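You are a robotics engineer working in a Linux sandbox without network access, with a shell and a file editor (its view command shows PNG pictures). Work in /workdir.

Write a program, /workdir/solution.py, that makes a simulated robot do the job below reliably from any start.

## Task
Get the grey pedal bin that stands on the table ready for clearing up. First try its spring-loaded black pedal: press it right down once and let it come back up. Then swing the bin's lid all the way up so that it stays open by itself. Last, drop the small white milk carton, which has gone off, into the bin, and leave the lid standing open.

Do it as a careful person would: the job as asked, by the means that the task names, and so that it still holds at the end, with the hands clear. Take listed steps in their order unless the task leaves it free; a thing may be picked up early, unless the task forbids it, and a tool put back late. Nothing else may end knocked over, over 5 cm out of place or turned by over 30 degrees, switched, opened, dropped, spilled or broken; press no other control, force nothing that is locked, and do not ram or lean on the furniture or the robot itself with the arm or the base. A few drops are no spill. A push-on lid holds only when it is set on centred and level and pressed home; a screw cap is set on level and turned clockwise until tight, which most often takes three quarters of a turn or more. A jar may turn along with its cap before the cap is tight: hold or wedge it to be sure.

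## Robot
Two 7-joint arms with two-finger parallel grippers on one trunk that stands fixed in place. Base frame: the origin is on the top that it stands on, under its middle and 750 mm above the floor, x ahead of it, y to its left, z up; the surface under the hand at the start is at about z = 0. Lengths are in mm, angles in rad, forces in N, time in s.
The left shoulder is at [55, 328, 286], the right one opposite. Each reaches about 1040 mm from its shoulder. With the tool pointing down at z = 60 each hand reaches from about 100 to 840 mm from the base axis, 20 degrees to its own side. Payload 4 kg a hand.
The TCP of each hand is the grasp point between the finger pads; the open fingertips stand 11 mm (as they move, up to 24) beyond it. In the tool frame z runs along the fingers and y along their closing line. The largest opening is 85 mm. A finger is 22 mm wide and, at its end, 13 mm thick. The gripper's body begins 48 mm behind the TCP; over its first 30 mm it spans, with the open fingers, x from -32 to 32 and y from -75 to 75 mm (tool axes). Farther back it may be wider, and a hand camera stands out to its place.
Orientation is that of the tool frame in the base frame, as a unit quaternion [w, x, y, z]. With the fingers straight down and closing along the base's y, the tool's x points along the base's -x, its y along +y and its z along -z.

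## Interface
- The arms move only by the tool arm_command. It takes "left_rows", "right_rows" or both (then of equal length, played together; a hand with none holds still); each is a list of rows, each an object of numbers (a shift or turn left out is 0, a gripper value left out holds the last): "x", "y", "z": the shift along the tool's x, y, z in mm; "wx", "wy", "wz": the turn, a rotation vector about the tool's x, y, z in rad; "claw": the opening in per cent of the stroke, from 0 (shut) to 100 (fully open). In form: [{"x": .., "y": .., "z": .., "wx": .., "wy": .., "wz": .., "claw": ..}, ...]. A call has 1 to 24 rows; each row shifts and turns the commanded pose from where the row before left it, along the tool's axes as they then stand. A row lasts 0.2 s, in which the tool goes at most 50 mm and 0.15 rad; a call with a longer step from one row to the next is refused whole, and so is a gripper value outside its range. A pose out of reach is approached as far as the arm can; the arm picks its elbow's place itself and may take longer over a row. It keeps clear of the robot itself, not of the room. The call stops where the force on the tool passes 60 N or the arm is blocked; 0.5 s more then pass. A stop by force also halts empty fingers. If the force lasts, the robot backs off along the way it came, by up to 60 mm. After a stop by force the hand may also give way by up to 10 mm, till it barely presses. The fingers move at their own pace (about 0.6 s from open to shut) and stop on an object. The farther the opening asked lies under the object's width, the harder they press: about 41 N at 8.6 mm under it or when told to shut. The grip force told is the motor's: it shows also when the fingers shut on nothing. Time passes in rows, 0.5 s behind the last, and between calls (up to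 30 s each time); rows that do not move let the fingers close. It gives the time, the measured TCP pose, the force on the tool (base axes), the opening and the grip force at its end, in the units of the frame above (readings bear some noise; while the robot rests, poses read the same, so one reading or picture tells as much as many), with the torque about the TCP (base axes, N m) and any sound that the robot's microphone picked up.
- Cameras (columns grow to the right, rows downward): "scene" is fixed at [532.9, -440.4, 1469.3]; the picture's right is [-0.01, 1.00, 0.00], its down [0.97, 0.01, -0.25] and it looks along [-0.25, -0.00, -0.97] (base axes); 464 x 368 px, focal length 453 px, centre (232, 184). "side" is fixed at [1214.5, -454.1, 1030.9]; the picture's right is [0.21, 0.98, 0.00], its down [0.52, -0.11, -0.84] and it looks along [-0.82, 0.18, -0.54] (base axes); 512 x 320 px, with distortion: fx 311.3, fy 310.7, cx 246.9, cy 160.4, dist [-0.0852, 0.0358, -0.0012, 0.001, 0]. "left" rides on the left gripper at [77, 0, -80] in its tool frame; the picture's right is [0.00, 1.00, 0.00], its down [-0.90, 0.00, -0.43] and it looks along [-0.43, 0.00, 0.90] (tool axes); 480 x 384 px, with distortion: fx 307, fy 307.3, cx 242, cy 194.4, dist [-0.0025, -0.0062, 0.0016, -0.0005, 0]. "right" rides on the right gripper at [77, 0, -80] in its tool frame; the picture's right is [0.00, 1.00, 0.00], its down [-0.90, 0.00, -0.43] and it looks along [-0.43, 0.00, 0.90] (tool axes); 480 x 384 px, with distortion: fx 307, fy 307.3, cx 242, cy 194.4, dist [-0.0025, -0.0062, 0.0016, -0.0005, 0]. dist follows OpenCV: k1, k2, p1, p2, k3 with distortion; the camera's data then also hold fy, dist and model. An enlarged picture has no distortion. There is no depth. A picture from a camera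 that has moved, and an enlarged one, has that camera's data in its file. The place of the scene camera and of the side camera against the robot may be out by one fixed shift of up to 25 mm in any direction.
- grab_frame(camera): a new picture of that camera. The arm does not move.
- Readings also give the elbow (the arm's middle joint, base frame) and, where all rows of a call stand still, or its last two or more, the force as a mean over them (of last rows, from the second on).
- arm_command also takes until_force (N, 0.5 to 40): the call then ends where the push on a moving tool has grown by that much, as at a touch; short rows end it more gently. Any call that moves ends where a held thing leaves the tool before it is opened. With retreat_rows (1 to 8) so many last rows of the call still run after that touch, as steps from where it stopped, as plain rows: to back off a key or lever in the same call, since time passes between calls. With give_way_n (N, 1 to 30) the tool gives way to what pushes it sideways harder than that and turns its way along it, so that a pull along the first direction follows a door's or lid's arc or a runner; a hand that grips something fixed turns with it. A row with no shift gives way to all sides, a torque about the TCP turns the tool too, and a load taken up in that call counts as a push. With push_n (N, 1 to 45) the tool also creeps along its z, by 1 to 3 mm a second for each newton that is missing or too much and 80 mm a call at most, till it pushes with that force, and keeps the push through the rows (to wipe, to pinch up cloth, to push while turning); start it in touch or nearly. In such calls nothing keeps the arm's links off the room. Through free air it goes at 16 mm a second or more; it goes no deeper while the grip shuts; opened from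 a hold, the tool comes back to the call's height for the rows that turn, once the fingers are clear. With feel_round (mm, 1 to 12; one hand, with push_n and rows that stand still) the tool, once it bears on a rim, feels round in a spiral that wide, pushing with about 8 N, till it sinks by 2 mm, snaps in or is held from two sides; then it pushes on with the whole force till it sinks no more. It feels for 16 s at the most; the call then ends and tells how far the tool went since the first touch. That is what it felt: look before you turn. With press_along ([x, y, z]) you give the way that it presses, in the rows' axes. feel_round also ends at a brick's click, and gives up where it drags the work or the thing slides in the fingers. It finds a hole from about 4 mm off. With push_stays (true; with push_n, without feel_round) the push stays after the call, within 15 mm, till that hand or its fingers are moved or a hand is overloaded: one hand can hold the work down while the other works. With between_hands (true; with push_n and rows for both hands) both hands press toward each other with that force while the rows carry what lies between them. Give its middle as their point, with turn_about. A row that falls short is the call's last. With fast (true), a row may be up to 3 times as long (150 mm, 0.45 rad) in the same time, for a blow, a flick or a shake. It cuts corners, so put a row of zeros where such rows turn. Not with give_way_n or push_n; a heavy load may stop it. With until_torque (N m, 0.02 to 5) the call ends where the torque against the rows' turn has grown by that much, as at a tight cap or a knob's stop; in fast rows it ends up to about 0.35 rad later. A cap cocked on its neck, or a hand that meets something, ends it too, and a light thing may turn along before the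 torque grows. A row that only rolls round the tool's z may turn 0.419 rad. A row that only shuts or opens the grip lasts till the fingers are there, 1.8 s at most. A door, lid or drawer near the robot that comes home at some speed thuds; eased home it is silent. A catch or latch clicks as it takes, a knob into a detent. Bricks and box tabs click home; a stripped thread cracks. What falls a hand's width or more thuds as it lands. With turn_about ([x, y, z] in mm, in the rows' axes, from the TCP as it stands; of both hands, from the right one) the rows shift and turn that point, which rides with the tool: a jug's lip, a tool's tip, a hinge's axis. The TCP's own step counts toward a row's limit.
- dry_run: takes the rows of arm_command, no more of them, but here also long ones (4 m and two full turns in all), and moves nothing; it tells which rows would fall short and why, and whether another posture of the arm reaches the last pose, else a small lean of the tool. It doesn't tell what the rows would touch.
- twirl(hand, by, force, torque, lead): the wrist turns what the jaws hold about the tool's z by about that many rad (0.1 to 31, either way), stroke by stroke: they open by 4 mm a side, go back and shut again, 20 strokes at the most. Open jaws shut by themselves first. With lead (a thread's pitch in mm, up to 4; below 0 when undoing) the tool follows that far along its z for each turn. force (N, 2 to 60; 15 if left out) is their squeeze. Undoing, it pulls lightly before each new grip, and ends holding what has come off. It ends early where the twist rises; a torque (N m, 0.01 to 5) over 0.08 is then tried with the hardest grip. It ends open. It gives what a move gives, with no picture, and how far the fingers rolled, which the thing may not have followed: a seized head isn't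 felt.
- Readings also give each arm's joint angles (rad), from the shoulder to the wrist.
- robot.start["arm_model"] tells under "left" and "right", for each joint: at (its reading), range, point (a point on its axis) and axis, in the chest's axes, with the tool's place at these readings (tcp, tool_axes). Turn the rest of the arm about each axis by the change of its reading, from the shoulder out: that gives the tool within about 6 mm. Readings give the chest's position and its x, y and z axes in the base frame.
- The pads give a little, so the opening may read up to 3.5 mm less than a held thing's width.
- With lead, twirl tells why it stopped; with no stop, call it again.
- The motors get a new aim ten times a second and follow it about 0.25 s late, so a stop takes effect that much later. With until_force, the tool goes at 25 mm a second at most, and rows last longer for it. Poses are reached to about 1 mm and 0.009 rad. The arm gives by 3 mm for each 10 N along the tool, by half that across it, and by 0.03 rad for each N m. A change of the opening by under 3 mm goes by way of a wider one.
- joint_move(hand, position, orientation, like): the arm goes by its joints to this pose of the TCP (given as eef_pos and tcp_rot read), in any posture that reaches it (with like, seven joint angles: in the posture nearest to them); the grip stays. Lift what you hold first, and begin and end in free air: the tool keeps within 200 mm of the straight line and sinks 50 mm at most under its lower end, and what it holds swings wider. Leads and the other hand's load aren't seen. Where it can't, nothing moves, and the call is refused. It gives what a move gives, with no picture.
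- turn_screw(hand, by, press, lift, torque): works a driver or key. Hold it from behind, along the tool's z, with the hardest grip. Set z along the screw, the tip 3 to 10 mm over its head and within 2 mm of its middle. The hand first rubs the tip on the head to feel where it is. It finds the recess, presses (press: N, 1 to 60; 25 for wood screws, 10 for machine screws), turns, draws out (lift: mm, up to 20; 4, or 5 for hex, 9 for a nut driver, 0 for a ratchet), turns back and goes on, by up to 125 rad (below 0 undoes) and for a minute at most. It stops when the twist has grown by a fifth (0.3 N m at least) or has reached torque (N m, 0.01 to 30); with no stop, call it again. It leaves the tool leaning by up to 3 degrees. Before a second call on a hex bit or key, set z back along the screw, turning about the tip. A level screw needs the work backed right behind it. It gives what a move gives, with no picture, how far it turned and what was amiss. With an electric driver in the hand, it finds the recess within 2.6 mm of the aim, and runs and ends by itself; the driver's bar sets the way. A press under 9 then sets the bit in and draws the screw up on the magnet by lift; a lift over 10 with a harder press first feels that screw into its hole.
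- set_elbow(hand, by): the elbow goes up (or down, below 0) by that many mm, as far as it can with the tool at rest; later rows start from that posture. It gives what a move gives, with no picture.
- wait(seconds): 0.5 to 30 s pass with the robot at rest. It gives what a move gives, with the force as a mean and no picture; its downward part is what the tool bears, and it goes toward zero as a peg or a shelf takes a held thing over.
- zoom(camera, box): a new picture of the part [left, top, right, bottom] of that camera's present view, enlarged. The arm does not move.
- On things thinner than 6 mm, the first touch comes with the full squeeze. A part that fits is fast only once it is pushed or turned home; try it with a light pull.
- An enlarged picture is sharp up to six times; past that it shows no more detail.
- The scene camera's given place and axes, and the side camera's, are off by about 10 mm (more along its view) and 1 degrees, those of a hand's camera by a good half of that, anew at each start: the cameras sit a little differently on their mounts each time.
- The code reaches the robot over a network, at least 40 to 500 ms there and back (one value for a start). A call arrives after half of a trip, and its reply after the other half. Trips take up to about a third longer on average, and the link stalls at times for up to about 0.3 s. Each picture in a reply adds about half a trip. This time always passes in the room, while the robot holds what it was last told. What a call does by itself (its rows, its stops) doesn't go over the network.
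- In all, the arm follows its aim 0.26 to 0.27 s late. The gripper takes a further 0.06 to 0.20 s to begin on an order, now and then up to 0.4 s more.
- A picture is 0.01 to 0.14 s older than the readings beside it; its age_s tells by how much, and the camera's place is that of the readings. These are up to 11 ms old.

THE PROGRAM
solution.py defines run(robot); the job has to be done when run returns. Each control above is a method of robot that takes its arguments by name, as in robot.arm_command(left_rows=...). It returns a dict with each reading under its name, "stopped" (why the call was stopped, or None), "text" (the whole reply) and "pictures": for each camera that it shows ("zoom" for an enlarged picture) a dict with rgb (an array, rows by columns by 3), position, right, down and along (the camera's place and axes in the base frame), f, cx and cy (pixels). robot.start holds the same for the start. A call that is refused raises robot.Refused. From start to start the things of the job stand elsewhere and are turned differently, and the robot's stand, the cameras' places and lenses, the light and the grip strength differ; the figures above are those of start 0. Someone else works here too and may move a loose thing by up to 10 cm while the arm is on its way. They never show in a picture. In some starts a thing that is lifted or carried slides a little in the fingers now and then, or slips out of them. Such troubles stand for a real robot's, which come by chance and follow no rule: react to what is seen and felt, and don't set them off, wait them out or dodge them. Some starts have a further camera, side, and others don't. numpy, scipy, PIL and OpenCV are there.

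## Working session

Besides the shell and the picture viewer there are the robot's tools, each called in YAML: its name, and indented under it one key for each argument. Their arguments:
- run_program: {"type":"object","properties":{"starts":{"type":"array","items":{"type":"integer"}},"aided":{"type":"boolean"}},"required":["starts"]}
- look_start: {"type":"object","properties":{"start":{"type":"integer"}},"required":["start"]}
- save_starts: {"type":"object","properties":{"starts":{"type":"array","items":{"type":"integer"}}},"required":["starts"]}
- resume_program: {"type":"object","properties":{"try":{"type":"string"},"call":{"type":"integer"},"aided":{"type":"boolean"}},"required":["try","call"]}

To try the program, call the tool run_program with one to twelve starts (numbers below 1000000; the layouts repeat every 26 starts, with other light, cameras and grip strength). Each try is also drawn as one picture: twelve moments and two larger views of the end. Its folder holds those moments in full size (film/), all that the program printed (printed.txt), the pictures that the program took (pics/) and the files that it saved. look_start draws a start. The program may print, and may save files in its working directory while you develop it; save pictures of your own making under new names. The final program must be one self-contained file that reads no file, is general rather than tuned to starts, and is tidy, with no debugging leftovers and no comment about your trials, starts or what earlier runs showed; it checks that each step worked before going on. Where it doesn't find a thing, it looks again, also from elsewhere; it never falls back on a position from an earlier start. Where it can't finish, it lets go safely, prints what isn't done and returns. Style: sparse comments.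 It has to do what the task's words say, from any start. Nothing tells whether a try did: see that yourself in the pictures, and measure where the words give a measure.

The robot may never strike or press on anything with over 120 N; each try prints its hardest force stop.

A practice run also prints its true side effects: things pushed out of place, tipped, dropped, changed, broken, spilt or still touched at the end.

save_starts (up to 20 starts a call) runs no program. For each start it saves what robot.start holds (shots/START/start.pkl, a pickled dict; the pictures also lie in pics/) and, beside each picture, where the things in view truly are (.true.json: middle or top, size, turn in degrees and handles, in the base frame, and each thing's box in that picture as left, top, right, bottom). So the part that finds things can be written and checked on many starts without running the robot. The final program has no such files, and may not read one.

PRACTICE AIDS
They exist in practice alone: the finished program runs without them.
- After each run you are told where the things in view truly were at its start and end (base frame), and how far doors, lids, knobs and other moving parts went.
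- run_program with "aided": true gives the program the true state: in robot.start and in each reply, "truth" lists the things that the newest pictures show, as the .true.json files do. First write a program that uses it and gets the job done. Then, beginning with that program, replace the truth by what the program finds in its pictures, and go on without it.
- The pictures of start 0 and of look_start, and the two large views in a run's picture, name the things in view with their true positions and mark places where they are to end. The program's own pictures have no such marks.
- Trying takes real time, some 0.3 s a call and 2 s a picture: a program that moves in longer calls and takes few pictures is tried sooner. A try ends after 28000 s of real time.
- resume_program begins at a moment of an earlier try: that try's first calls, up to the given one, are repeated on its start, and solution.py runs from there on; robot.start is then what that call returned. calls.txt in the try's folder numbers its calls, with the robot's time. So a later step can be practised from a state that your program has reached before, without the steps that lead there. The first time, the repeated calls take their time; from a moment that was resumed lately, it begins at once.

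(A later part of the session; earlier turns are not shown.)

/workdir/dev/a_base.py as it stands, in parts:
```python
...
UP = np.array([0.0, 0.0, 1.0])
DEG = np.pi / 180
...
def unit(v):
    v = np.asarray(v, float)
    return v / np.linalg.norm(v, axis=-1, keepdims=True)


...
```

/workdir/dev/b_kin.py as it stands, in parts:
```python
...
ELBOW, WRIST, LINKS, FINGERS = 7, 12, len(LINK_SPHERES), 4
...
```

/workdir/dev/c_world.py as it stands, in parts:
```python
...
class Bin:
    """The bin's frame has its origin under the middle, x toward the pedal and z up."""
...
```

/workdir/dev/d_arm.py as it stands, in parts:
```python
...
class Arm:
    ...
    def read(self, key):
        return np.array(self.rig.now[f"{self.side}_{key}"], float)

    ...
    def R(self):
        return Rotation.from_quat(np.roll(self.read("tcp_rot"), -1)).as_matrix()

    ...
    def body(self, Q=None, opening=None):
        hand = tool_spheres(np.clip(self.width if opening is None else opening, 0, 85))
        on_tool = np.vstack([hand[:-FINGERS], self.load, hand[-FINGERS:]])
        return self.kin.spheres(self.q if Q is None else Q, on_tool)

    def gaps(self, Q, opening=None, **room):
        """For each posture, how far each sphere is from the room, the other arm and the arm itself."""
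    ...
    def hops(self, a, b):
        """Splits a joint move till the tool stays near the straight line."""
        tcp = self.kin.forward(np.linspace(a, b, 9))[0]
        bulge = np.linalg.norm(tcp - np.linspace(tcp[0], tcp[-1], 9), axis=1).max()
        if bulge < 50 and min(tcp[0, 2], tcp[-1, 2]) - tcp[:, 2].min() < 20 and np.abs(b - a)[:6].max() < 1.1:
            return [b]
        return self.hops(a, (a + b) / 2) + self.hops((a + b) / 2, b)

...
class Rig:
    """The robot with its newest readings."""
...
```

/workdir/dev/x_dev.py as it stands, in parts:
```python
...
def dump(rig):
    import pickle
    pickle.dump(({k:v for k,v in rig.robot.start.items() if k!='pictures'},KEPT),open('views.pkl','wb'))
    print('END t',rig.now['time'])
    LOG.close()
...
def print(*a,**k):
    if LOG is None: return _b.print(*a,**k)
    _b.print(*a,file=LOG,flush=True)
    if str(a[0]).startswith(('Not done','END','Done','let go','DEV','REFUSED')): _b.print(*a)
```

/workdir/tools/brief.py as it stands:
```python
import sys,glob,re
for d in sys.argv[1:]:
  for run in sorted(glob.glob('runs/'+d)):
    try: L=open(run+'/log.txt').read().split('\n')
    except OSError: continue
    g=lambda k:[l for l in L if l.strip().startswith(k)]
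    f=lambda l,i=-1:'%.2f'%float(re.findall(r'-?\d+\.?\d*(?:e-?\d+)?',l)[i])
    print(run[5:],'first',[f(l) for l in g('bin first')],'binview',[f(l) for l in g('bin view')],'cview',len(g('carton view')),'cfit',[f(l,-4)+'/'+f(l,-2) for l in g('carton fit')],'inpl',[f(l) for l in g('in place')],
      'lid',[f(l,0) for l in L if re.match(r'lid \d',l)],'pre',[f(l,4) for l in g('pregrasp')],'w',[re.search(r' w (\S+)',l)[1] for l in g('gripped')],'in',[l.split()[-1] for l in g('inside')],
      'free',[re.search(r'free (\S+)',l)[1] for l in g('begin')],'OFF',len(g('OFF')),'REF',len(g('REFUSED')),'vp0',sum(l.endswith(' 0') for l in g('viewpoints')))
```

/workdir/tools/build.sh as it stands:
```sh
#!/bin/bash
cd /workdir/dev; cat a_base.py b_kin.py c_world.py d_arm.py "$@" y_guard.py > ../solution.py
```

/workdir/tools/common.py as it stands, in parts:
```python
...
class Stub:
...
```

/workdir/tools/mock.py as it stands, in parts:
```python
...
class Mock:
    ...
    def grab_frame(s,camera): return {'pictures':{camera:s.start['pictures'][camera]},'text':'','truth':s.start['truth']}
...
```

run_program:
  starts: [133,139,140,141,143,144,145,146,147,148]

```text
start 133: the program ran to its end; ended at 190 s after 102 calls; force stops 0; side effects: none; picture: runs/018_start133/film.png
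truly, at the start (base frame, mm): pedal middle [658.0, 615.0, 39.0], turned to -0.0 degrees (shut 0.0, open 6.0); pedal bin lid middle [552.0, 721.0, 363.0], turned to -0.0 degrees (shut 0.0, open 94.0); milk carton middle [663.0, 118.0, 63.0], turned 69.0 degrees; hook rig middle [430.0, 317.0, 0.0]; hook rig middle [406.0, 285.0, 0.0]; hook rig middle [437.0, 325.0, 0.0]; hook rig middle [475.0, 338.0, 0.0]; hook rig middle [482.0, 360.0, 0.0]; unsorted hook rig middle [302.0, -158.0, 0.0]
truly, at the end (base frame, mm): pedal middle [658.0, 615.0, 39.0], turned to -0.0 degrees (shut 0.0, open 6.0); pedal bin lid middle [447.0, 826.0, 474.0], turned to 94.0 degrees (shut 0.0, open 94.0); milk carton middle [590.0, 692.0, 53.0], turned 25.0 degrees; bin top [552.0, 721.0, 24.0], turned 45.0 degrees; unsorted hook rig middle [302.0, -158.0, 0.0]
truly, parts that move: pedal turns from 0 (shut) to 6 (open) degrees: -0 at the start, -0 to 6.5 on the way, -0 at the end; pedal bin lid turns from 0 (shut) to 94 (open) degrees: -0 at the start, -0 to 94 on the way, 94 at the end
let go at [540.6 703.3 355.2] 180.1 heard: thud
Done: the pedal was tried, the carton is in the bin and the lid stands open.
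END t 189.6

start 139: the program ran to its end; ended at 225 s after 98 calls; force stops 0; side effects: none; picture: runs/018_start139/film.png
truly, at the start (base frame, mm): pedal middle [250.0, -420.0, 39.0], turned to -0.0 degrees (shut 0.0, open 6.0); pedal bin lid middle [250.0, -569.0, 363.0], turned to -0.0 degrees (shut 0.0, open 94.0); milk carton middle [582.0, -9.0, 62.0], turned -161.0 degrees; spool of braid middle [330.0, 300.0, 11.0], turned -98.0 degrees; long wooden rule middle [410.0, 411.0, 2.0], turned 0.0 degrees; pedal bin middle [250.0, -570.0, 173.0], turned -180.0 degrees; sorting tray middle [530.0, 260.0, 18.0], turned -90.0 degrees; magnifying glass middle [320.0, 150.0, 9.0], turned -10.0 degrees; hook rig middle [555.0, -364.0, 0.0]; hook pouch middle [333.0, -131.0, 11.0]; hook rig middle [575.0, -353.0, 0.0]; empty pouch middle [505.0, -168.0, 2.0]
truly, at the end (base frame, mm): pedal middle [250.0, -420.0, 39.0], turned to -0.0 degrees (shut 0.0, open 6.0); pedal bin lid middle [250.0, -718.0, 474.0], turned to 94.0 degrees (shut 0.0, open 94.0); milk carton middle [201.0, -587.0, 53.0], turned 57.0 degrees; bin top [250.0, -570.0, 24.0], turned 180.0 degrees; spool of braid middle [330.0, 300.0, 11.0], turned -98.0 degrees; long wooden rule middle [410.0, 411.0, 2.0], turned 0.0 degrees; sorting tray middle [530.0, 260.0, 18.0], turned -90.0 degrees; magnifying glass middle [320.0, 150.0, 9.0], turned -10.0 degrees
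truly, parts that move: pedal turns from 0 (shut) to 6 (open) degrees: -0 at the start, -0 to 6.5 on the way, -0 at the end; pedal bin lid turns from 0 (shut) to 94 (open) degrees: -0 at the start, -0 to 94 on the way, 94 at the end
let go at [ 252.3 -546.2  358.8] 213.2 heard: thud
Done: the pedal was tried, the carton is in the bin and the lid stands open.
END t 224.5

start 140: the program ran to its end; ended at 176 s after 92 calls; force stops 0; side effects: none; picture: runs/018_start140/film.png
truly, at the start (base frame, mm): pedal middle [250.0, -420.0, 39.0], turned to -0.0 degrees (shut 0.0, open 6.0); pedal bin lid middle [250.0, -569.0, 363.0], turned to -0.0 degrees (shut 0.0, open 94.0); milk carton middle [487.0, -71.0, 63.0], turned -134.0 degrees; spool of braid middle [330.0, 300.0, 11.0], turned -98.0 degrees; long wooden rule middle [410.0, 411.0, 2.0], turned 0.0 degrees; pedal bin middle [250.0, -570.0, 173.0], turned -180.0 degrees; sorting tray middle [530.0, 260.0, 18.0], turned -90.0 degrees; magnifying glass middle [320.0, 150.0, 9.0], turned -10.0 degrees; hook rig middle [555.0, -364.0, 0.0]; hook pouch middle [333.0, -131.0, 11.0]; hook rig middle [575.0, -353.0, 0.0]; empty pouch middle [505.0, -169.0, 2.0]
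truly, at the end (base frame, mm): pedal middle [250.0, -420.0, 39.0], turned to -0.0 degrees (shut 0.0, open 6.0); pedal bin lid middle [250.0, -718.0, 474.0], turned to 94.0 degrees (shut 0.0, open 94.0); milk carton middle [291.0, -536.0, 88.0], turned 119.0 degrees; spool of braid middle [330.0, 300.0, 11.0], turned -98.0 degrees; long wooden rule middle [410.0, 411.0, 2.0], turned 0.0 degrees; sorting tray middle [530.0, 260.0, 18.0], turned -90.0 degrees; magnifying glass middle [320.0, 150.0, 9.0], turned -10.0 degrees
truly, parts that move: pedal turns from 0 (shut) to 6 (open) degrees: -0 at the start, -0 to 6.5 on the way, -0 at the end; pedal bin lid turns from 0 (shut) to 94 (open) degrees: -0 at the start, -0 to 94 on the way, 94 at the end
let go at [ 238.3 -551.5  358.8] 167.6 heard: thud
Done: the pedal was tried, the carton is in the bin and the lid stands open.
END t 175.8

start 141: the program ran to its end; ended at 215 s after 104 calls; force stops 0; side effects: none; picture: runs/018_start141/film.png
truly, at the start (base frame, mm): pedal middle [250.0, -420.0, 39.0], turned to -0.0 degrees (shut 0.0, open 6.0); pedal bin lid middle [250.0, -569.0, 363.0], turned to -0.0 degrees (shut 0.0, open 94.0); milk carton middle [524.0, 16.0, 62.0], turned 97.0 degrees; spool of braid middle [330.0, 300.0, 11.0], turned -98.0 degrees; long wooden rule middle [410.0, 411.0, 2.0], turned 0.0 degrees; pedal bin middle [250.0, -570.0, 173.0], turned -180.0 degrees; sorting tray middle [530.0, 260.0, 18.0], turned -90.0 degrees; magnifying glass middle [320.0, 150.0, 9.0], turned -10.0 degrees; hook rig middle [555.0, -364.0, 0.0]; hook pouch middle [333.0, -131.0, 11.0]; hook rig middle [575.0, -353.0, 0.0]; empty pouch middle [505.0, -168.0, 2.0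]
truly, at the end (base frame, mm): pedal middle [250.0, -420.0, 39.0], turned to -0.0 degrees (shut 0.0, open 6.0); pedal bin lid middle [250.0, -718.0, 474.0], turned to 94.0 degrees (shut 0.0, open 94.0); milk carton middle [219.0, -603.0, 53.0], turned -64.0 degrees; bin top [250.0, -570.0, 24.0], turned -180.0 degrees; spool of braid middle [330.0, 300.0, 11.0], turned -98.0 degrees; long wooden rule middle [410.0, 411.0, 2.0], turned 0.0 degrees; sorting tray middle [530.0, 260.0, 18.0], turned -90.0 degrees; magnifying glass middle [320.0, 150.0, 9.0], turned -10.0 degrees
truly, parts that move: pedal turns from 0 (shut) to 6 (open) degrees: -0 at the start, -0 to 6.5 on the way, -0 at the end; pedal bin lid turns from 0 (shut) to 94 (open) degrees: -0 at the start, -0 to 94 on the way, 94 at the end
let go at [ 241.5 -548.4  360.7] 205.8 heard: thud
Done: the pedal was tried, the carton is in the bin and the lid stands open.
END t 214.6

start 143: the program ran to its end; ended at 227 s after 104 calls; force stops 0; side effects: none; picture: runs/018_start143/film.png
truly, at the start (base frame, mm): pedal middle [250.0, -420.0, 39.0], turned to -0.0 degrees (shut 0.0, open 6.0); pedal bin lid middle [250.0, -569.0, 363.0], turned to -0.0 degrees (shut 0.0, open 94.0); milk carton middle [505.0, -254.0, 63.0], turned 83.0 degrees; spool of braid middle [330.0, 300.0, 11.0], turned -98.0 degrees; long wooden rule middle [410.0, 411.0, 2.0], turned 0.0 degrees; pedal bin middle [250.0, -570.0, 173.0], turned -180.0 degrees; sorting tray middle [530.0, 260.0, 18.0], turned -90.0 degrees; magnifying glass middle [320.0, 150.0, 9.0], turned -10.0 degrees; hook rig middle [555.0, -364.0, 0.0]; hook pouch middle [333.0, -131.0, 11.0]; hook rig middle [575.0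, -353.0, 0.0]; empty pouch middle [505.0, -167.0, 2.0]
truly, at the end (base frame, mm): pedal middle [250.0, -420.0, 39.0], turned to -0.0 degrees (shut 0.0, open 6.0); pedal bin lid middle [250.0, -718.0, 474.0], turned to 94.0 degrees (shut 0.0, open 94.0); milk carton middle [235.0, -613.0, 53.0], turned -8.0 degrees; spool of braid middle [330.0, 300.0, 11.0], turned -98.0 degrees; long wooden rule middle [410.0, 411.0, 2.0], turned 0.0 degrees; sorting tray middle [530.0, 260.0, 18.0], turned -90.0 degrees; magnifying glass middle [320.0, 150.0, 9.0], turned -10.0 degrees
truly, parts that move: pedal turns from 0 (shut) to 6 (open) degrees: -0 at the start, -0 to 6.5 on the way, -0 at the end; pedal bin lid turns from 0 (shut) to 94 (open) degrees: -0 at the start, -0 to 94 on the way, 94 at the end
let go at [ 244.6 -553.   359.6] 209.4 heard: thud
Done: the pedal was tried, the carton is in the bin and the lid stands open.
END t 226.8

start 144: the program ran to its end; ended at 197 s after 100 calls; force stops 0; side effects: none; picture: runs/018_start144/film.png
truly, at the start (base frame, mm): pedal middle [250.0, -420.0, 39.0], turned to -0.0 degrees (shut 0.0, open 6.0); pedal bin lid middle [250.0, -569.0, 363.0], turned to -0.0 degrees (shut 0.0, open 94.0); milk carton middle [474.0, 61.0, 62.0], turned -16.0 degrees; spool of braid middle [330.0, 300.0, 11.0], turned -98.0 degrees; long wooden rule middle [410.0, 411.0, 2.0], turned 0.0 degrees; pedal bin middle [250.0, -570.0, 173.0], turned -180.0 degrees; sorting tray middle [530.0, 260.0, 18.0], turned -90.0 degrees; magnifying glass middle [320.0, 150.0, 9.0], turned -10.0 degrees; hook rig middle [555.0, -364.0, 0.0]; hook pouch middle [333.0, -131.0, 11.0]; hook rig middle [575.0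, -353.0, 0.0]; empty pouch middle [505.0, -168.0, 2.0]
truly, at the end (base frame, mm): pedal middle [250.0, -420.0, 39.0], turned to -0.0 degrees (shut 0.0, open 6.0); pedal bin lid middle [250.0, -718.0, 474.0], turned to 94.0 degrees (shut 0.0, open 94.0); milk carton middle [285.0, -527.0, 89.0], turned 147.0 degrees; spool of braid middle [330.0, 300.0, 11.0], turned -98.0 degrees; long wooden rule middle [410.0, 411.0, 2.0], turned 0.0 degrees; sorting tray middle [530.0, 260.0, 18.0], turned -90.0 degrees; magnifying glass middle [320.0, 150.0, 9.0], turned -10.0 degrees
truly, parts that move: pedal turns from 0 (shut) to 6 (open) degrees: -0 at the start, -0 to 6.5 on the way, -0 at the end; pedal bin lid turns from 0 (shut) to 94 (open) degrees: -0 at the start, -0 to 94 on the way, 94 at the end
let go at [ 242.1 -554.9  360. ] 187.5 heard: thud
Done: the pedal was tried, the carton is in the bin and the lid stands open.
END t 196.5

start 145: the program ran to its end; ended at 197 s after 99 calls; force stops 0; side effects: none; picture: runs/018_start145/film.png
truly, at the start (base frame, mm): pedal middle [250.0, -420.0, 39.0], turned to -0.0 degrees (shut 0.0, open 6.0); pedal bin lid middle [250.0, -569.0, 363.0], turned to -0.0 degrees (shut 0.0, open 94.0); milk carton middle [479.0, 40.0, 62.0], turned -116.0 degrees; spool of braid middle [330.0, 300.0, 11.0], turned -98.0 degrees; long wooden rule middle [410.0, 411.0, 2.0], turned 0.0 degrees; pedal bin middle [250.0, -570.0, 173.0], turned -180.0 degrees; sorting tray middle [530.0, 260.0, 18.0], turned -90.0 degrees; magnifying glass middle [320.0, 150.0, 9.0], turned -10.0 degrees; hook rig middle [555.0, -364.0, 0.0]; hook pouch middle [333.0, -131.0, 11.0]; hook rig middle [575.0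, -353.0, 0.0]; empty pouch middle [505.0, -168.0, 2.0]
truly, at the end (base frame, mm): pedal middle [250.0, -420.0, 39.0], turned to -0.0 degrees (shut 0.0, open 6.0); pedal bin lid middle [250.0, -718.0, 474.0], turned to 94.0 degrees (shut 0.0, open 94.0); milk carton middle [306.0, -566.0, 90.0], turned -74.0 degrees; spool of braid middle [330.0, 300.0, 11.0], turned -98.0 degrees; long wooden rule middle [410.0, 411.0, 2.0], turned 0.0 degrees; sorting tray middle [530.0, 260.0, 18.0], turned -90.0 degrees; magnifying glass middle [320.0, 150.0, 9.0], turned -10.0 degrees
truly, parts that move: pedal turns from 0 (shut) to 6 (open) degrees: -0 at the start, -0 to 6.5 on the way, -0 at the end; pedal bin lid turns from 0 (shut) to 94 (open) degrees: -0 at the start, -0 to 94 on the way, 94 at the end
let go at [ 242.1 -551.2  357.9] 183.0 heard: thud
Done: the pedal was tried, the carton is in the bin and the lid stands open.
END t 196.9

start 146: the program ran to its end; ended at 185 s after 102 calls; force stops 0; side effects: none; picture: runs/018_start146/film.png
truly, at the start (base frame, mm): pedal middle [250.0, -420.0, 39.0], turned to -0.0 degrees (shut 0.0, open 6.0); pedal bin lid middle [250.0, -569.0, 363.0], turned to -0.0 degrees (shut 0.0, open 94.0); milk carton middle [479.0, 78.0, 62.0], turned -96.0 degrees; spool of braid middle [330.0, 300.0, 11.0], turned -98.0 degrees; long wooden rule middle [410.0, 411.0, 2.0], turned 0.0 degrees; pedal bin middle [250.0, -570.0, 173.0], turned -180.0 degrees; sorting tray middle [530.0, 260.0, 18.0], turned -90.0 degrees; magnifying glass middle [320.0, 150.0, 9.0], turned -10.0 degrees; hook rig middle [555.0, -364.0, 0.0]; hook pouch middle [333.0, -131.0, 11.0]; hook rig middle [575.0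, -353.0, 0.0]; empty pouch middle [505.0, -168.0, 2.0]
truly, at the end (base frame, mm): pedal middle [250.0, -420.0, 39.0], turned to -0.0 degrees (shut 0.0, open 6.0); pedal bin lid middle [250.0, -718.0, 474.0], turned to 94.0 degrees (shut 0.0, open 94.0); milk carton middle [201.0, -589.0, 87.0], turned 98.0 degrees; spool of braid middle [330.0, 300.0, 11.0], turned -98.0 degrees; long wooden rule middle [410.0, 411.0, 2.0], turned 0.0 degrees; sorting tray middle [530.0, 260.0, 18.0], turned -90.0 degrees; magnifying glass middle [320.0, 150.0, 9.0], turned -10.0 degrees
truly, parts that move: pedal turns from 0 (shut) to 6 (open) degrees: -0 at the start, -0 to 6.5 on the way, -0 at the end; pedal bin lid turns from 0 (shut) to 94 (open) degrees: -0 at the start, -0 to 94 on the way, 94 at the end
let go at [ 246.5 -548.9  357. ] 173.5 heard: thud
Done: the pedal was tried, the carton is in the bin and the lid stands open.
END t 185.0

start 147: the program ran to its end; ended at 288 s after 132 calls; force stops 0; side effects: none; picture: runs/018_start147/film.png
truly, at the start (base frame, mm): pedal middle [250.0, -420.0, 39.0], turned to -0.0 degrees (shut 0.0, open 6.0); pedal bin lid middle [250.0, -569.0, 363.0], turned to -0.0 degrees (shut 0.0, open 94.0); milk carton middle [608.0, -81.0, 63.0], turned -164.0 degrees; spool of braid middle [330.0, 300.0, 11.0], turned -98.0 degrees; long wooden rule middle [410.0, 411.0, 2.0], turned 0.0 degrees; pedal bin middle [250.0, -570.0, 173.0], turned -180.0 degrees; sorting tray middle [530.0, 260.0, 18.0], turned -90.0 degrees; magnifying glass middle [320.0, 150.0, 9.0], turned -10.0 degrees; hook rig middle [555.0, -364.0, 0.0]; hook pouch middle [333.0, -131.0, 11.0]; hook rig middle [575.0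, -353.0, 0.0]; empty pouch middle [505.0, -168.0, 2.0]
truly, at the end (base frame, mm): pedal middle [250.0, -420.0, 39.0], turned to -0.0 degrees (shut 0.0, open 6.0); pedal bin lid middle [250.0, -718.0, 474.0], turned to 94.0 degrees (shut 0.0, open 94.0); milk carton middle [305.0, -552.0, 90.0], turned 154.0 degrees; bin top [250.0, -570.0, 24.0], turned -180.0 degrees; spool of braid middle [330.0, 300.0, 11.0], turned -98.0 degrees; long wooden rule middle [410.0, 411.0, 2.0], turned 0.0 degrees; sorting tray middle [530.0, 260.0, 18.0], turned -90.0 degrees; magnifying glass middle [320.0, 150.0, 9.0], turned -10.0 degrees
truly, parts that move: pedal turns from 0 (shut) to 6 (open) degrees: -0 at the start, -0 to 6.5 on the way, -0 at the end; pedal bin lid turns from 0 (shut) to 94 (open) degrees: -0 at the start, -0 to 94 on the way, 94 at the end
let go at [ 240.4 -554.8  359. ] 278.2 heard: thud
Done: the pedal was tried, the carton is in the bin and the lid stands open.
END t 287.3

start 148: the program ran to its end; ended at 223 s after 110 calls; force stops 0; side effects: none; picture: runs/018_start148/film.png
truly, at the start (base frame, mm): pedal middle [250.0, -420.0, 39.0], turned to -0.0 degrees (shut 0.0, open 6.0); pedal bin lid middle [250.0, -569.0, 363.0], turned to -0.0 degrees (shut 0.0, open 94.0); milk carton middle [446.0, -311.0, 62.0], turned -85.0 degrees; spool of braid middle [330.0, 300.0, 11.0], turned -98.0 degrees; long wooden rule middle [410.0, 411.0, 2.0], turned 0.0 degrees; pedal bin middle [250.0, -570.0, 173.0], turned -180.0 degrees; sorting tray middle [530.0, 260.0, 18.0], turned -90.0 degrees; magnifying glass middle [320.0, 150.0, 9.0], turned -10.0 degrees; hook rig middle [555.0, -364.0, 0.0]; hook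 pouch middle [333.0, -131.0, 11.0]; hook rig middle [575.0, -353.0, 0.0]; empty pouch middle [505.0, -168.0, 2.0]
truly, at the end (base frame, mm): pedal middle [250.0, -420.0, 39.0], turned to -0.0 degrees (shut 0.0, open 6.0); pedal bin lid middle [250.0, -718.0, 474.0], turned to 94.0 degrees (shut 0.0, open 94.0); milk carton middle [246.0, -617.0, 53.0], turned 12.0 degrees; spool of braid middle [330.0, 300.0, 11.0], turned -98.0 degrees; long wooden rule middle [410.0, 411.0, 2.0], turned 0.0 degrees; sorting tray middle [530.0, 260.0, 18.0], turned -90.0 degrees; magnifying glass middle [320.0, 150.0, 9.0], turned -10.0 degrees
truly, parts that move: pedal turns from 0 (shut) to 6 (open) degrees: -0 at the start, -0 to 6.5 on the way, -0 at the end; pedal bin lid turns from 0 (shut) to 94 (open) degrees: -0 at the start, -0 to 94 on the way, 94 at the end
let go at [ 446.2 -313.4  190.8] 161.2 stopped in row 10 (right hand): the held thing left the tool; the commanded pose is now the measured one
let go at [ 238.9 -555.6  360.1] 212.2 heard: thud
Done: the pedal was tried, the carton is in the bin and the lid stands open.
END t 222.9
```

```bash
cd /workdir; python tools/brief.py '018*'; cat > tools/hops.py <<'EOF'
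exec(open('tools/common.py').read())
import re
rows=[]
for d in sys.argv[1:]:
  for run in sorted(glob.glob('runs/'+d)):
    if not os.path.exists(run+'/views.pkl'): continue
    st,out=pickle.load(open(run+'/views.pkl','rb')); st['pictures']={}; rig=Rig(Stub(st)); side=[v['side'] for t,v in out if t=='inplace' or t=='carton'][0]
    last=None
    for l in open(run+'/log.txt'):
        l=l.strip()
        if l.startswith(('OFF None','hop None','REFUSED')) and l!=last:
            last=l; arm=[a for a in rig.arms if a.side==(l.split()[-1] if l[0]!='R' else side)][0]
            got,want=[np.array(x.split(),float) for x in re.findall(r'\[([^\]]*)\]',l)[:2]]
            o=[]
            for q in (want,got):
                C,r=arm.body(q); C=C[0]; upper,line=C[ELBOW]-C[1],unit(C[WRIST]-C[1]); perp=upper-(upper@line)*line; best=unit(UP-line*line[2])
                o.append((np.degrees(np.arccos(unit(perp)@best)),C[ELBOW],np.linalg.norm(perp),line[2]))
            rows.append((o[0][0],o[1][0],np.linalg.norm(o[0][1]-o[1][1]),l[0]=='R',o[0][1][2],o[0][2],o[0][3],o[0][1][1]*(1 if arm.side=='right' else -1)))
r=np.array(rows,float); np.save('view/hops.npy',r)
for lo in range(0,130,10):
    m=(r[:,0]>=lo)&(r[:,0]<lo+10); k=m&(r[:,3]==0)
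    if k.any(): print(lo,m.sum(),'refused',int(r[m,3].sum()),'dev pct50/90/max',np.percentile(r[k,2],[50,90,100]).round(),'off',(r[k,2]>30).sum())
print(r[(r[:,2]>15)|(r[:,3]>0)].round(1))
EOF
python tools/hops.py '018*'
```

```text
018_start133 first ['0.74'] binview ['0.76', '0.87'] cview 4 cfit ['0.76/0.94', '0.77/0.91'] inpl ['0.70', '0.69'] lid ['0.69', '0.72'] pre ['0.89'] w ['57.7'] in ['9360'] free ['24', '16', '88', '29', '30', '29', '28'] OFF 0 REF 6 vp0 0
018_start139 first ['0.83'] binview ['0.77', '0.83'] cview 4 cfit ['0.91/0.97', '0.97/0.84'] inpl ['0.63', '0.52'] lid ['0.71', '0.79'] pre ['0.85'] w ['56.7'] in ['9952'] free ['21', '22', '87', '33'] OFF 2 REF 0 vp0 0
018_start140 first ['0.81'] binview ['0.69', '0.86'] cview 4 cfit ['0.94/0.67', '0.86/0.67'] inpl ['0.68', '0.62'] lid ['0.75', '0.77'] pre ['0.62'] w ['57.6'] in ['4528'] free ['20', '20', '87', '40'] OFF 0 REF 0 vp0 0
018_start141 first ['0.84'] binview ['0.79', '0.85'] cview 4 cfit ['0.95/0.95', '0.96/0.90'] inpl ['0.72', '0.59'] lid ['0.73', '0.72'] pre ['0.94'] w ['56.9'] in ['10928'] free ['22', '20', '87', '33'] OFF 4 REF 0 vp0 0
018_start143 first ['0.84'] binview ['0.79', '0.74'] cview 4 cfit ['0.92/0.83', '0.81/0.89'] inpl ['0.66', '0.72'] lid ['0.79', '0.78'] pre ['0.73'] w ['56.8'] in ['7504'] free ['23', '21', '24', '30'] OFF 0 REF 0 vp0 0
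018_start144 first ['0.76'] binview ['0.81', '0.79'] cview 4 cfit ['0.76/0.88', '0.89/0.96'] inpl ['0.68', '0.54'] lid ['0.71', '0.75'] pre ['0.91'] w ['57.0'] in ['4848'] free ['22', '19', '19', '15', '87', '36'] OFF 0 REF 4 vp0 0
018_start145 first ['0.85'] binview ['0.84', '0.81'] cview 4 cfit ['0.95/0.60', '0.90/0.74'] inpl ['0.65', '0.57'] lid ['0.67', '0.64'] pre ['0.74'] w ['56.7'] in ['2704'] free ['21', '21', '87', '32'] OFF 0 REF 0 vp0 0
018_start146 first ['0.87'] binview ['0.82', '0.74'] cview 4 cfit ['0.93/0.92', '0.77/0.94'] inpl ['0.62', '0.62'] lid ['0.68', '0.71'] pre ['0.92'] w ['57.1'] in ['8832'] free ['20', '17', '17', '87', '44'] OFF 4 REF 2 vp0 0
018_start147 first ['0.98', '0.95'] binview ['0.83', '0.83', '0.84', '0.79'] cview 4 cfit ['0.94/0.89', '0.96/0.78'] inpl ['0.70', '0.67', '0.64'] lid ['0.64', '0.81'] pre ['0.65'] w ['56.8'] in ['4016'] free ['20', '20', '20', '88', '35'] OFF 2 REF 0 vp0 0
018_start148 first ['0.79'] binview ['0.83', '0.84'] cview 6 cfit ['0.91/0.85', '0.94/0.84', '0.84/0.71'] inpl ['0.72', '0.60'] lid ['0.57', '0.66'] pre ['0.87', '0.97'] w ['57.0', '57.1'] in ['6864'] free ['21', '20', '18', '62', '76', '34'] OFF 0 REF 2 vp0 0
0 31 refused 0 dev pct50/90/max [ 2.  5. 11.] off 0
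10 24 refused 2 dev pct50/90/max [ 6. 17. 21.] off 0
20 26 refused 2 dev pct50/90/max [ 6. 16. 23.] off 0
30 39 refused 2 dev pct50/90/max [ 6. 17. 23.] off 0
40 30 refused 1 dev pct50/90/max [ 5. 15. 20.] off 0
50 41 refused 1 dev pct50/90/max [ 6. 13. 18.] off 0
60 34 refused 1 dev pct50/90/max [ 6. 14. 18.] off 0
70 33 refused 1 dev pct50/90/max [ 9. 31. 63.] off 4
80 13 refused 0 dev pct50/90/max [ 31. 102. 106.] off 7
90 1 refused 0 dev pct50/90/max [10. 10. 10.] off 0
[[  21.5   30.7  144.8    1.   642.8   80.8    0.7 -391.3]
 [  24.5   30.7  140.8    1.   638.1   80.6    0.7 -393.3]
 [  16.9   30.7  159.9    1.   657.7  113.7    0.7 -382.9]
 [  11.3   30.7  209.8    1.   652.    88.3    0.8 -443.3]
 [  32.    30.7  153.1    1.   652.8   97.5    0.8 -384.2]
 [  31.7   30.7  143.9    1.   646.6   92.4    0.8 -384.5]
 [  85.4   69.9   55.5    0.   587.   204.1    0.8  -38.8]
 [  85.4   69.9   54.4    0.   587.   204.1    0.8  -38.8]
 [  79.    69.9   31.6    0.   601.2  204.2    0.8  -52.7]
 [  53.3   56.8   18.4    0.   471.7  286.3    0.    30. ]
 [  86.5   78.9   26.1    0.   549.6  210.     0.7   -3. ]
 [  46.4   43.    17.3    0.   658.7  269.1    0.9 -199.7]
 [  85.    57.4  105.7    0.   515.2  225.5    0.6   18.1]
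 [  85.    57.4  105.7    0.   515.2  225.5    0.6   18.1]
 [  75.9   66.6   37.8    0.   511.4  236.1    0.5   25.2]
 [  87.9   81.7   30.7    0.   557.1  280.3    0.8 -241.5]
 [  49.    45.6   15.1    0.   654.4  264.8    0.8 -160.3]
 [  45.6   42.6   15.     0.   658.3  268.2    0.8 -159.5]
 [  39.    44.4   18.5    0.   647.6  205.9    0.7 -411. ]
 [  62.8   58.4   17.1    0.   558.7  228.1    0.5   -9.7]
 [  70.7   60.3  232.     1.   363.6  292.6   -0.1   74.9]
 [  64.2   60.3  182.5    1.   416.6  304.9   -0.    69.4]
 [  24.4   20.9   15.4    0.   671.2  257.3    0.6 -162.4]
 [  38.8   37.2   16.6    0.   663.9  235.9    1.  -204.1]
 [  37.4   32.5   22.5    0.   679.2  244.6    0.9 -202.9]
 [  37.5   40.2   15.2    0.   584.   301.5    0.2  -35.1]
 [  18.7   22.6   16.7    0.   698.3  254.8    0.8 -267.8]
 [  66.2   61.8   18.3    0.   608.9  247.5    0.8  -60.8]
 [  44.9   21.1  248.3    1.   490.1  298.3   -0.    27.8]
 [  77.6   61.    63.2    0.   528.5  226.8    0.6   13.7]
 [  77.6   61.    63.     0.   528.5  226.8    0.6   13.7]
 [  70.2   66.2   16.9    0.   589.2  243.7    0.7  -38.5]
 [  25.8   29.7   16.2    0.   691.2  222.3    0.9 -219.2]
 [  41.2   45.5   15.5    0.   673.3  240.7    0.9 -171.2]
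 [  86.2   72.7   48.6    0.   539.   208.8    0.7  -13.5]
 [  35.    39.1   18.4    0.   663.7  270.5    0.9 -268.4]
 [  15.4   18.5   18.2    0.   671.6  284.1    0.5 -400.5]
 [  12.2   16.    20.9    0.   685.2  308.     0.5 -380.2]
 [  21.9   26.3   20.5    0.   692.4  276.2    0.8 -255.1]
 [  77.9   83.3   24.2    0.   639.2  233.6    1.  -224.1]
 [  41.7   45.9   19.8    0.   668.6  254.3    0.9 -236.7]
 [  51.1   47.2   17.7    0.   643.6  256.     0.8 -127.8]
 [  86.    64.5   88.3    0.   459.7  238.7    0.5   51.4]
 [  34.7   39.8   20.3    0.   665.7  269.4    0.9 -269.3]
 [  54.5   28.9  307.3    1.   448.7  290.1   -0.    40.5]
 [  27.1   31.6   22.8    0.   665.6  280.9    0.5 -448.8]]
```

```bash
cd /workdir; for s in 133 144 146 148; do echo == $s; grep -n -B2 -A2 "REFUSED" runs/018_start$s/log.txt | cut -c1-130 | uniq -f1 | head -24; done; grep -v "hop\|^  lid" runs/018_start147/log.txt | cut -c1-150 | sed -n 12,60p
```

```text
== 133
83-  begin 100 31 free 29 cost 7.0 [-0.38  0.53  0.56  0.55 -0.2   1.65  2.33]
84-    hop None [ 0.18  0.77  0.69  0.62 -0.49  1.65  0.51] [ 0.19  0.77  0.74  0.64 -0.53  1.65  0.53] left
85:  REFUSED [ 0.18  0.77  0.69  0.62 -0.49  1.65  0.51] [-0.25  0.55  0.53  0.46 -0.32  1.7   2.3 ] it found no way there; nothin
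86:  REFUSED [ 0.18  0.77  0.69  0.62 -0.49  1.65  0.51] [-0.25  0.57  0.59  0.46 -0.21  1.55  2.1 ] it found no way there; nothin
87-  begin 100 31 free 30 cost 6.6 [-0.6   0.53  0.35  0.51 -0.34  1.69 -2.62]
88:  REFUSED [ 0.18  0.77  0.69  0.62 -0.49  1.65  0.51] [-0.24  0.48  0.47  0.65 -0.28  1.62 -2.1 ] it found no way there; nothin
89:  REFUSED [ 0.18  0.77  0.69  0.62 -0.49  1.65  0.51] [-0.55  0.51  0.31  0.5  -0.41  1.67 -2.4 ] it found no way there; nothin
90-  begin 100 31 free 29 cost 7.0 [-0.29  0.56  0.83  0.56 -0.4   1.67  2.39]
91:  REFUSED [ 0.18  0.77  0.69  0.62 -0.49  1.65  0.51] [-0.23  0.5   0.81  0.56 -0.43  1.6   2.3 ] it found no way there; nothin
92:  REFUSED [ 0.18  0.77  0.69  0.62 -0.49  1.65  0.51] [-0.22  0.53  0.78  0.53 -0.39  1.63  2.08] it found no way there; nothin
93-  begin 100 31 free 28 cost 9.1 [-0.12  0.43  1.15  0.97 -0.72  1.42  0.21]
94-    hop None [-0.15  0.42  1.01  0.92 -0.71  1.37  0.26] [-0.13  0.43  1.08  0.92 -0.76  1.39  0.28] left
== 144
53-  begin 227 59 free 19 cost 2.4 [ 1.39  1.37  1.31  1.98  0.29  1.56 -0.32]
54-    hop None [ 1.52  0.82  1.66  1.86 -0.1   1.22  1.3 ] [ 1.52  0.84  1.68  1.86 -0.12  1.22  1.32] right
55:  REFUSED [ 1.52  0.82  1.66  1.86 -0.1   1.22  1.3 ] [ 1.39  1.37  1.31  1.98  0.29  1.56 -0.32] it found no way there; nothin
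57-  begin 227 59 free 19 cost 0.8 [ 1.65  1.24  1.28  2.15  0.36  1.37 -0.46]
58:  REFUSED [ 1.52  0.82  1.66  1.86 -0.1   1.22  1.3 ] [ 1.65  1.24  1.28  2.15  0.36  1.37 -0.46] it found no way there; nothin
60-  begin 227 59 free 15 cost 1.4 [ 1.58  1.37  1.51  2.07  0.21  1.39 -0.16]
61-    hop None [ 1.58  1.35  1.49  2.07  0.23  1.4  -0.19] [ 1.58  1.37  1.51  2.07  0.21  1.39 -0.16] right
== 146
54-  begin 248 136 free 17 cost 1.8 [ 1.36  1.05  0.97  2.05  0.45  1.61 -0.73]
55-    hop None [0.73 0.69 0.61 2.   0.08 1.31 0.81] [0.73 0.69 0.62 2.   0.08 1.31 0.81] right
56:  REFUSED [0.73 0.69 0.61 2.   0.08 1.31 0.81] [ 1.36  1.05  0.97  2.05  0.45  1.61 -0.73] it found no way there; nothing moved
58-  begin 248 136 free 17 cost 1.8 [ 1.54  1.43  1.44  2.06  0.24  1.43 -0.21]
59-    hop None [ 1.54  1.33  1.41  2.07  0.14  1.48 -0.26] [ 1.54  1.36  1.45  2.07  0.13  1.48 -0.21] right
== 148
52-  begin 242 127 free 20 cost 2.4 [ 1.29  1.16  1.11  1.95  0.38  1.65 -0.55]
53-    hop None [ 0.83  0.49  1.09  1.83 -0.01  1.02  1.5 ] [ 0.86  0.52  1.15  1.83 -0.06  1.02  1.55] right
54:  REFUSED [ 0.83  0.49  1.09  1.83 -0.01  1.02  1.5 ] [ 1.29  1.16  1.11  1.95  0.38  1.65 -0.55] it found no way there; nothin
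56-  begin 242 127 free 18 cost 2.6 [1.26 1.12 1.1  1.93 0.37 1.68 2.58]
57-    hop None [1.25 1.11 1.09 1.93 0.37 1.68 2.58] [1.26 1.12 1.1  1.93 0.37 1.68 2.58] right
     (27.0, 22.0, 62.0) 0.90 [606. -81.] 105.0
carton view [611. -81.] 0.897062775849052 (27.0, 22.0, 62.0) [606.   -81.     0.     1.83]
carton fit [607.88 -81.56   0.79   1.81] [0.94 1.   0.89 1.  ]
  begin 523 85 free 20 cost 5.2 [ 2.63 -0.33  2.47  2.2   0.55  1.2   1.13]
in place 0.6965648307648441
  pedal 49.5 [ 0.6 -1.   0.3] None 
  pedal 46.7 [ 1.1  0.1 -0.3] None 
  pedal 44.8 [ 0.7  0.4 -0.9] None 
  pedal 42.3 [-0.7  0.   0.7] None 
  pedal 41.4 [ 0.5 -1.   2.7] None 
  pedal 40.6 [0.1 0.5 6.7] None 
  pedal 40.3 [-0.2  0.   6.7] None 
  pedal 39.5 [-0.4  0.  13.6] None 
  pedal 38.3 [ 1.2 -0.7 13.5] None 
  pedal 36.3 [ 1.6 -1.3 13.4] None 
  pedal 34.6 [ 0.3 -1.  12.3] None 
  pedal 33.1 [ 0.8 -1.9 12.9] None 
  pedal 31.6 [-0.9  0.4 17.7] None 
  pedal 31.5 [-1.4 -0.6 23.4] None 
  pedal 31.5 [-0.6 -1.6 25.3] None 
eased 
  viewpoints right 43 9
bin first [ 250.25 -570.97    0.  ] [ 250.55 -572.37    0.22   -0.  ] [-6.2  -0.47 17.82 -0.   -0.    0.01] 0.952875811938152
  viewpoints right 179 38
bin view 90.0 [array([ 249.85, -572.22,    0.01,   -0.  ]), array([-6.14, -0.52, 17.02, -0.  , -0.  ,  0.  ])] 0.8381670498952176
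  viewpoints right 193 42
bin view 90.0 [array([ 249.51, -570.62,    0.02,   -0.  ]), array([-6.11, -0.51, 17.02, -0.  , -0.  ,  0.  ])] 0.7918653616365027
bin fit [ 250.17 -572.23   -0.16   -0.  ] 90.0 [-6.63 -0.59 17.76 -0.   -0.    0.  ] [0.96 0.79 0.83 0.78 0.79 0.92] [0.67 0.57 0.56]
  begin 636 269 free 20 cost 6.2 [ 0.72  0.66  1.16  2.04 -0.15  1.27  2.06]
in place 0.6718803122874708
  pedal 50.5 [-0.6  0.2  0.1] None 
  pedal 48.3 [-0.2  0.1 -0.5] None 
  pedal 47.3 [-0.9  0.3 -0.2] None 
  pedal 44.0 [1.6 0.1 0.7] None 
  pedal 42.1 [0.6 0.3 0.5] None 
  pedal 40.6 [-0.7 -1.3  3.6] None 
  pedal 39.5 [-0.4 -0.2  7.8] None 
  pedal 39.0 [-0.4  0.1 11.7] None 
  pedal 38.3 [-1.1 -0.2 13.1] None 
  pedal 35.9 [-0.5 -0.3 13.4] None 
  pedal 34.0 [ 1.8  2.1 13.1] None 
  pedal 32.0 [ 1.5  2.  12.4] None 
  pedal 30.0 [ 1.5  1.7 12.7] None 
  pedal 27.9 [ 1.7  1.2 12.5] None 
  pedal 25.7 [ 1.5  1.3 13.7] None 
  pedal 23.3 [ 1.5 -0.8 10.1] None 
  pedal 21.4 [-0.3  1.6 10.9] None heard: click
  pedal 18.2 [ 0.5 -0.6  7.3] None 
  pedal 15.6 [-0.4 -0.5  8.5] None 
```

```bash
cd /workdir; ls runs/018_start147/film runs/018_start147/pics | head -60; sed -n 18,48p runs/018_start147/calls.txt | tr '\n' ';'; grep -n "hop" runs/018_start147/log.txt | sed -n 1,16p
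```

```text
runs/018_start147/film:
00_0s.png
01_14s.png
02_29s.png
03_55s.png
04_75s.png
05_92s.png
06_120s.png
07_142s.png
08_172s.png
09_205s.png
10_246s.png
11_288s.png

runs/018_start147/pics:
000_left.json
000_left.png
000_right.json
000_right.png
000_scene.json
000_scene.png
000_side.json
000_side.png
001_scene.json
001_scene.png
002_side.json
002_side.png
003_left.json
003_left.png
004_right.json
004_right.png
010_right.json
010_right.png
011_scene.json
011_scene.png
012_side.json
012_side.png
016_right.json
016_right.png
019_right.json
019_right.png
021_scene.json
021_scene.png
022_side.json
022_side.png
023_left.json
023_left.png
024_right.json
024_right.png
027_right.json
027_right.png
030_right.json
030_right.png
035_right.json
035_right.png
063_right.json
063_right.png
064_scene.json
064_scene.png
065_side.json
18 32.4 s grab_frame;19 33.0 s grab_frame;20 33.6 s grab_frame;21 47.3 s joint_move;22 47.7 s grab_frame;23 55.0 s joint_move;24 55.4 s grab_frame;25 58.0 s arm_command;26 61.4 s joint_move;27 63.7 s joint_move;28 64.0 s grab_frame;29 69.2 s arm_command;30 70.2 s arm_command;31 71.3 s arm_command;32 72.5 s arm_command;33 73.6 s arm_command;34 74.7 s arm_command;35 75.8 s arm_command;36 76.9 s arm_command;37 78.1 s arm_command;38 79.1 s arm_command;39 80.2 s arm_command;40 81.4 s arm_command;41 82.5 s arm_command;42 83.7 s arm_command;43 84.8 s arm_command;44 85.9 s arm_command;45 91.6 s arm_command;46 94.0 s arm_command;47 95.7 s arm_command;48 99.9 s joint_move;2:    hop None [ 1.88 -0.34  1.63  1.28  0.51  1.89  1.42] [ 1.88 -0.31  1.68  1.28  0.47  1.86  1.46] right
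3:    hop None [1.68 0.09 2.23 0.95 0.3  1.88 0.65] [1.77 0.07 2.28 0.94 0.33 1.89 0.63] right
4:    hop None [1.77 0.39 2.71 1.2  0.02 1.85 0.18] [1.85 0.37 2.72 1.19 0.06 1.85 0.14] right
7:    hop None [2.29 0.43 2.73 1.47 0.13 1.81 1.23] [2.34 0.42 2.74 1.47 0.15 1.82 1.2 ] right
8:    hop None [2.81 0.47 2.75 1.74 0.25 1.77 2.28] [2.9  0.45 2.78 1.74 0.28 1.79 2.22] right
11:    hop None [2.78 0.41 2.59 1.71 0.32 1.85 2.94] [2.85 0.39 2.62 1.7  0.34 1.87 2.9 ] right
15:    hop None [ 2.55  0.11  2.44  1.78 -0.36  1.13  2.63] [ 2.62  0.1   2.49  1.77 -0.34  1.13  2.62] right
19:    hop None [ 2.58 -0.52  2.5   1.56 -0.34  0.95  0.67] [ 2.63 -0.5   2.58  1.56 -0.4   0.97  0.71] right
24:    hop None [ 2.54 -0.45  2.39  1.88  0.14  1.07  0.85] [ 2.61 -0.42  2.48  1.88  0.1   1.08  0.9 ] right
25:    hop None [ 2.52 -0.36  2.32  2.2   0.58  1.23  1.07] [ 2.63 -0.33  2.47  2.2   0.55  1.2   1.13] right
44:    hop None [2.42 0.29 2.27 1.8  0.13 1.52 0.03] [ 2.54  0.25  2.34  1.8   0.17  1.52 -0.04] right
45:    hop None [ 2.64  0.59  2.89  1.44  0.34  1.77 -0.15] [ 2.74  0.57  2.89  1.43  0.39  1.8  -0.24] right
48:    hop None [2.59 0.45 2.54 1.61 0.23 1.75 0.55] [2.68 0.42 2.56 1.6  0.26 1.77 0.49] right
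51:    hop None [2.09 0.5  1.84 1.62 0.28 1.83 1.64] [2.06 0.54 1.88 1.62 0.25 1.82 1.7 ] right
52:    hop None [1.51 0.59 1.15 1.63 0.29 1.91 2.8 ] [1.54 0.62 1.21 1.63 0.28 1.89 2.84] right
56:    hop None [ 0.72  0.66  1.15  2.04 -0.14  1.27  2.06] [ 0.72  0.66  1.16  2.04 -0.15  1.27  2.06] right
```

View /workdir/runs/018_start147/film.png

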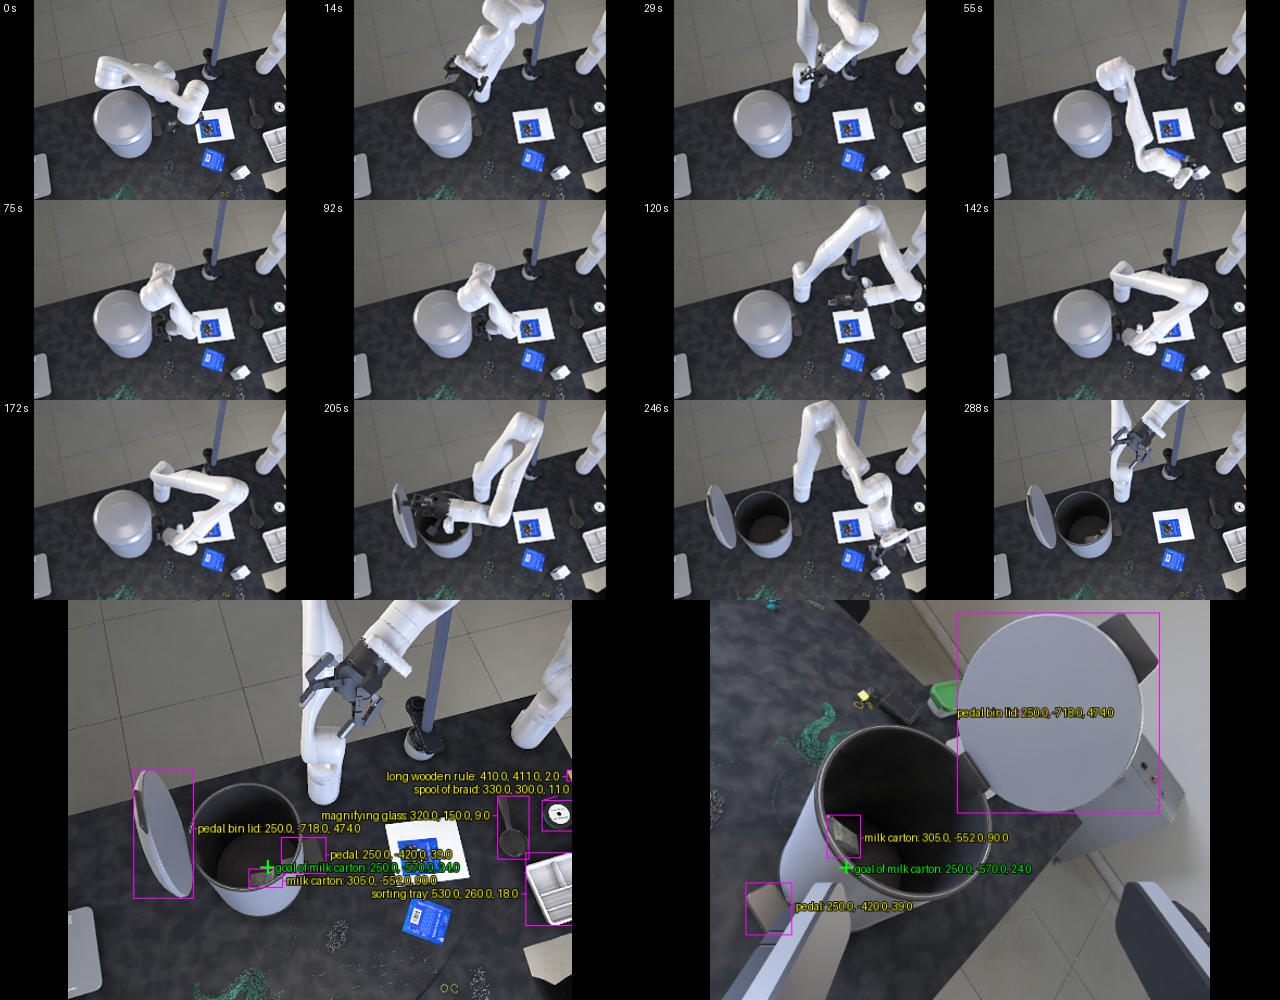

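```bash
cd /workdir; cat > dev/e7.py <<'EOF'

def run(robot):
    robot.start.setdefault('pictures',{})
    rig=Rig(robot); rig.room.bin=Bin(250,-570,np.pi/2); rig.room.spread=0
    arm=rig.arms[1]
    print('DEV',arm.q,arm.p,arm.R[:,2],arm.read('force'),arm.read('wrist_torque'))
    for lid in (0,10,20,30,45,60):
        print('DEV',lid,arm.gaps(arm.q,lids=(lid*DEG,))[0].round())
    for c in ('scene','side','right'):
        p=robot.grab_frame(camera=c)['pictures'][c]
    dump(rig)
EOF
tools/build.sh e_see.py f_find.py x_dev.py e7.py
```

```text
(no output)
```

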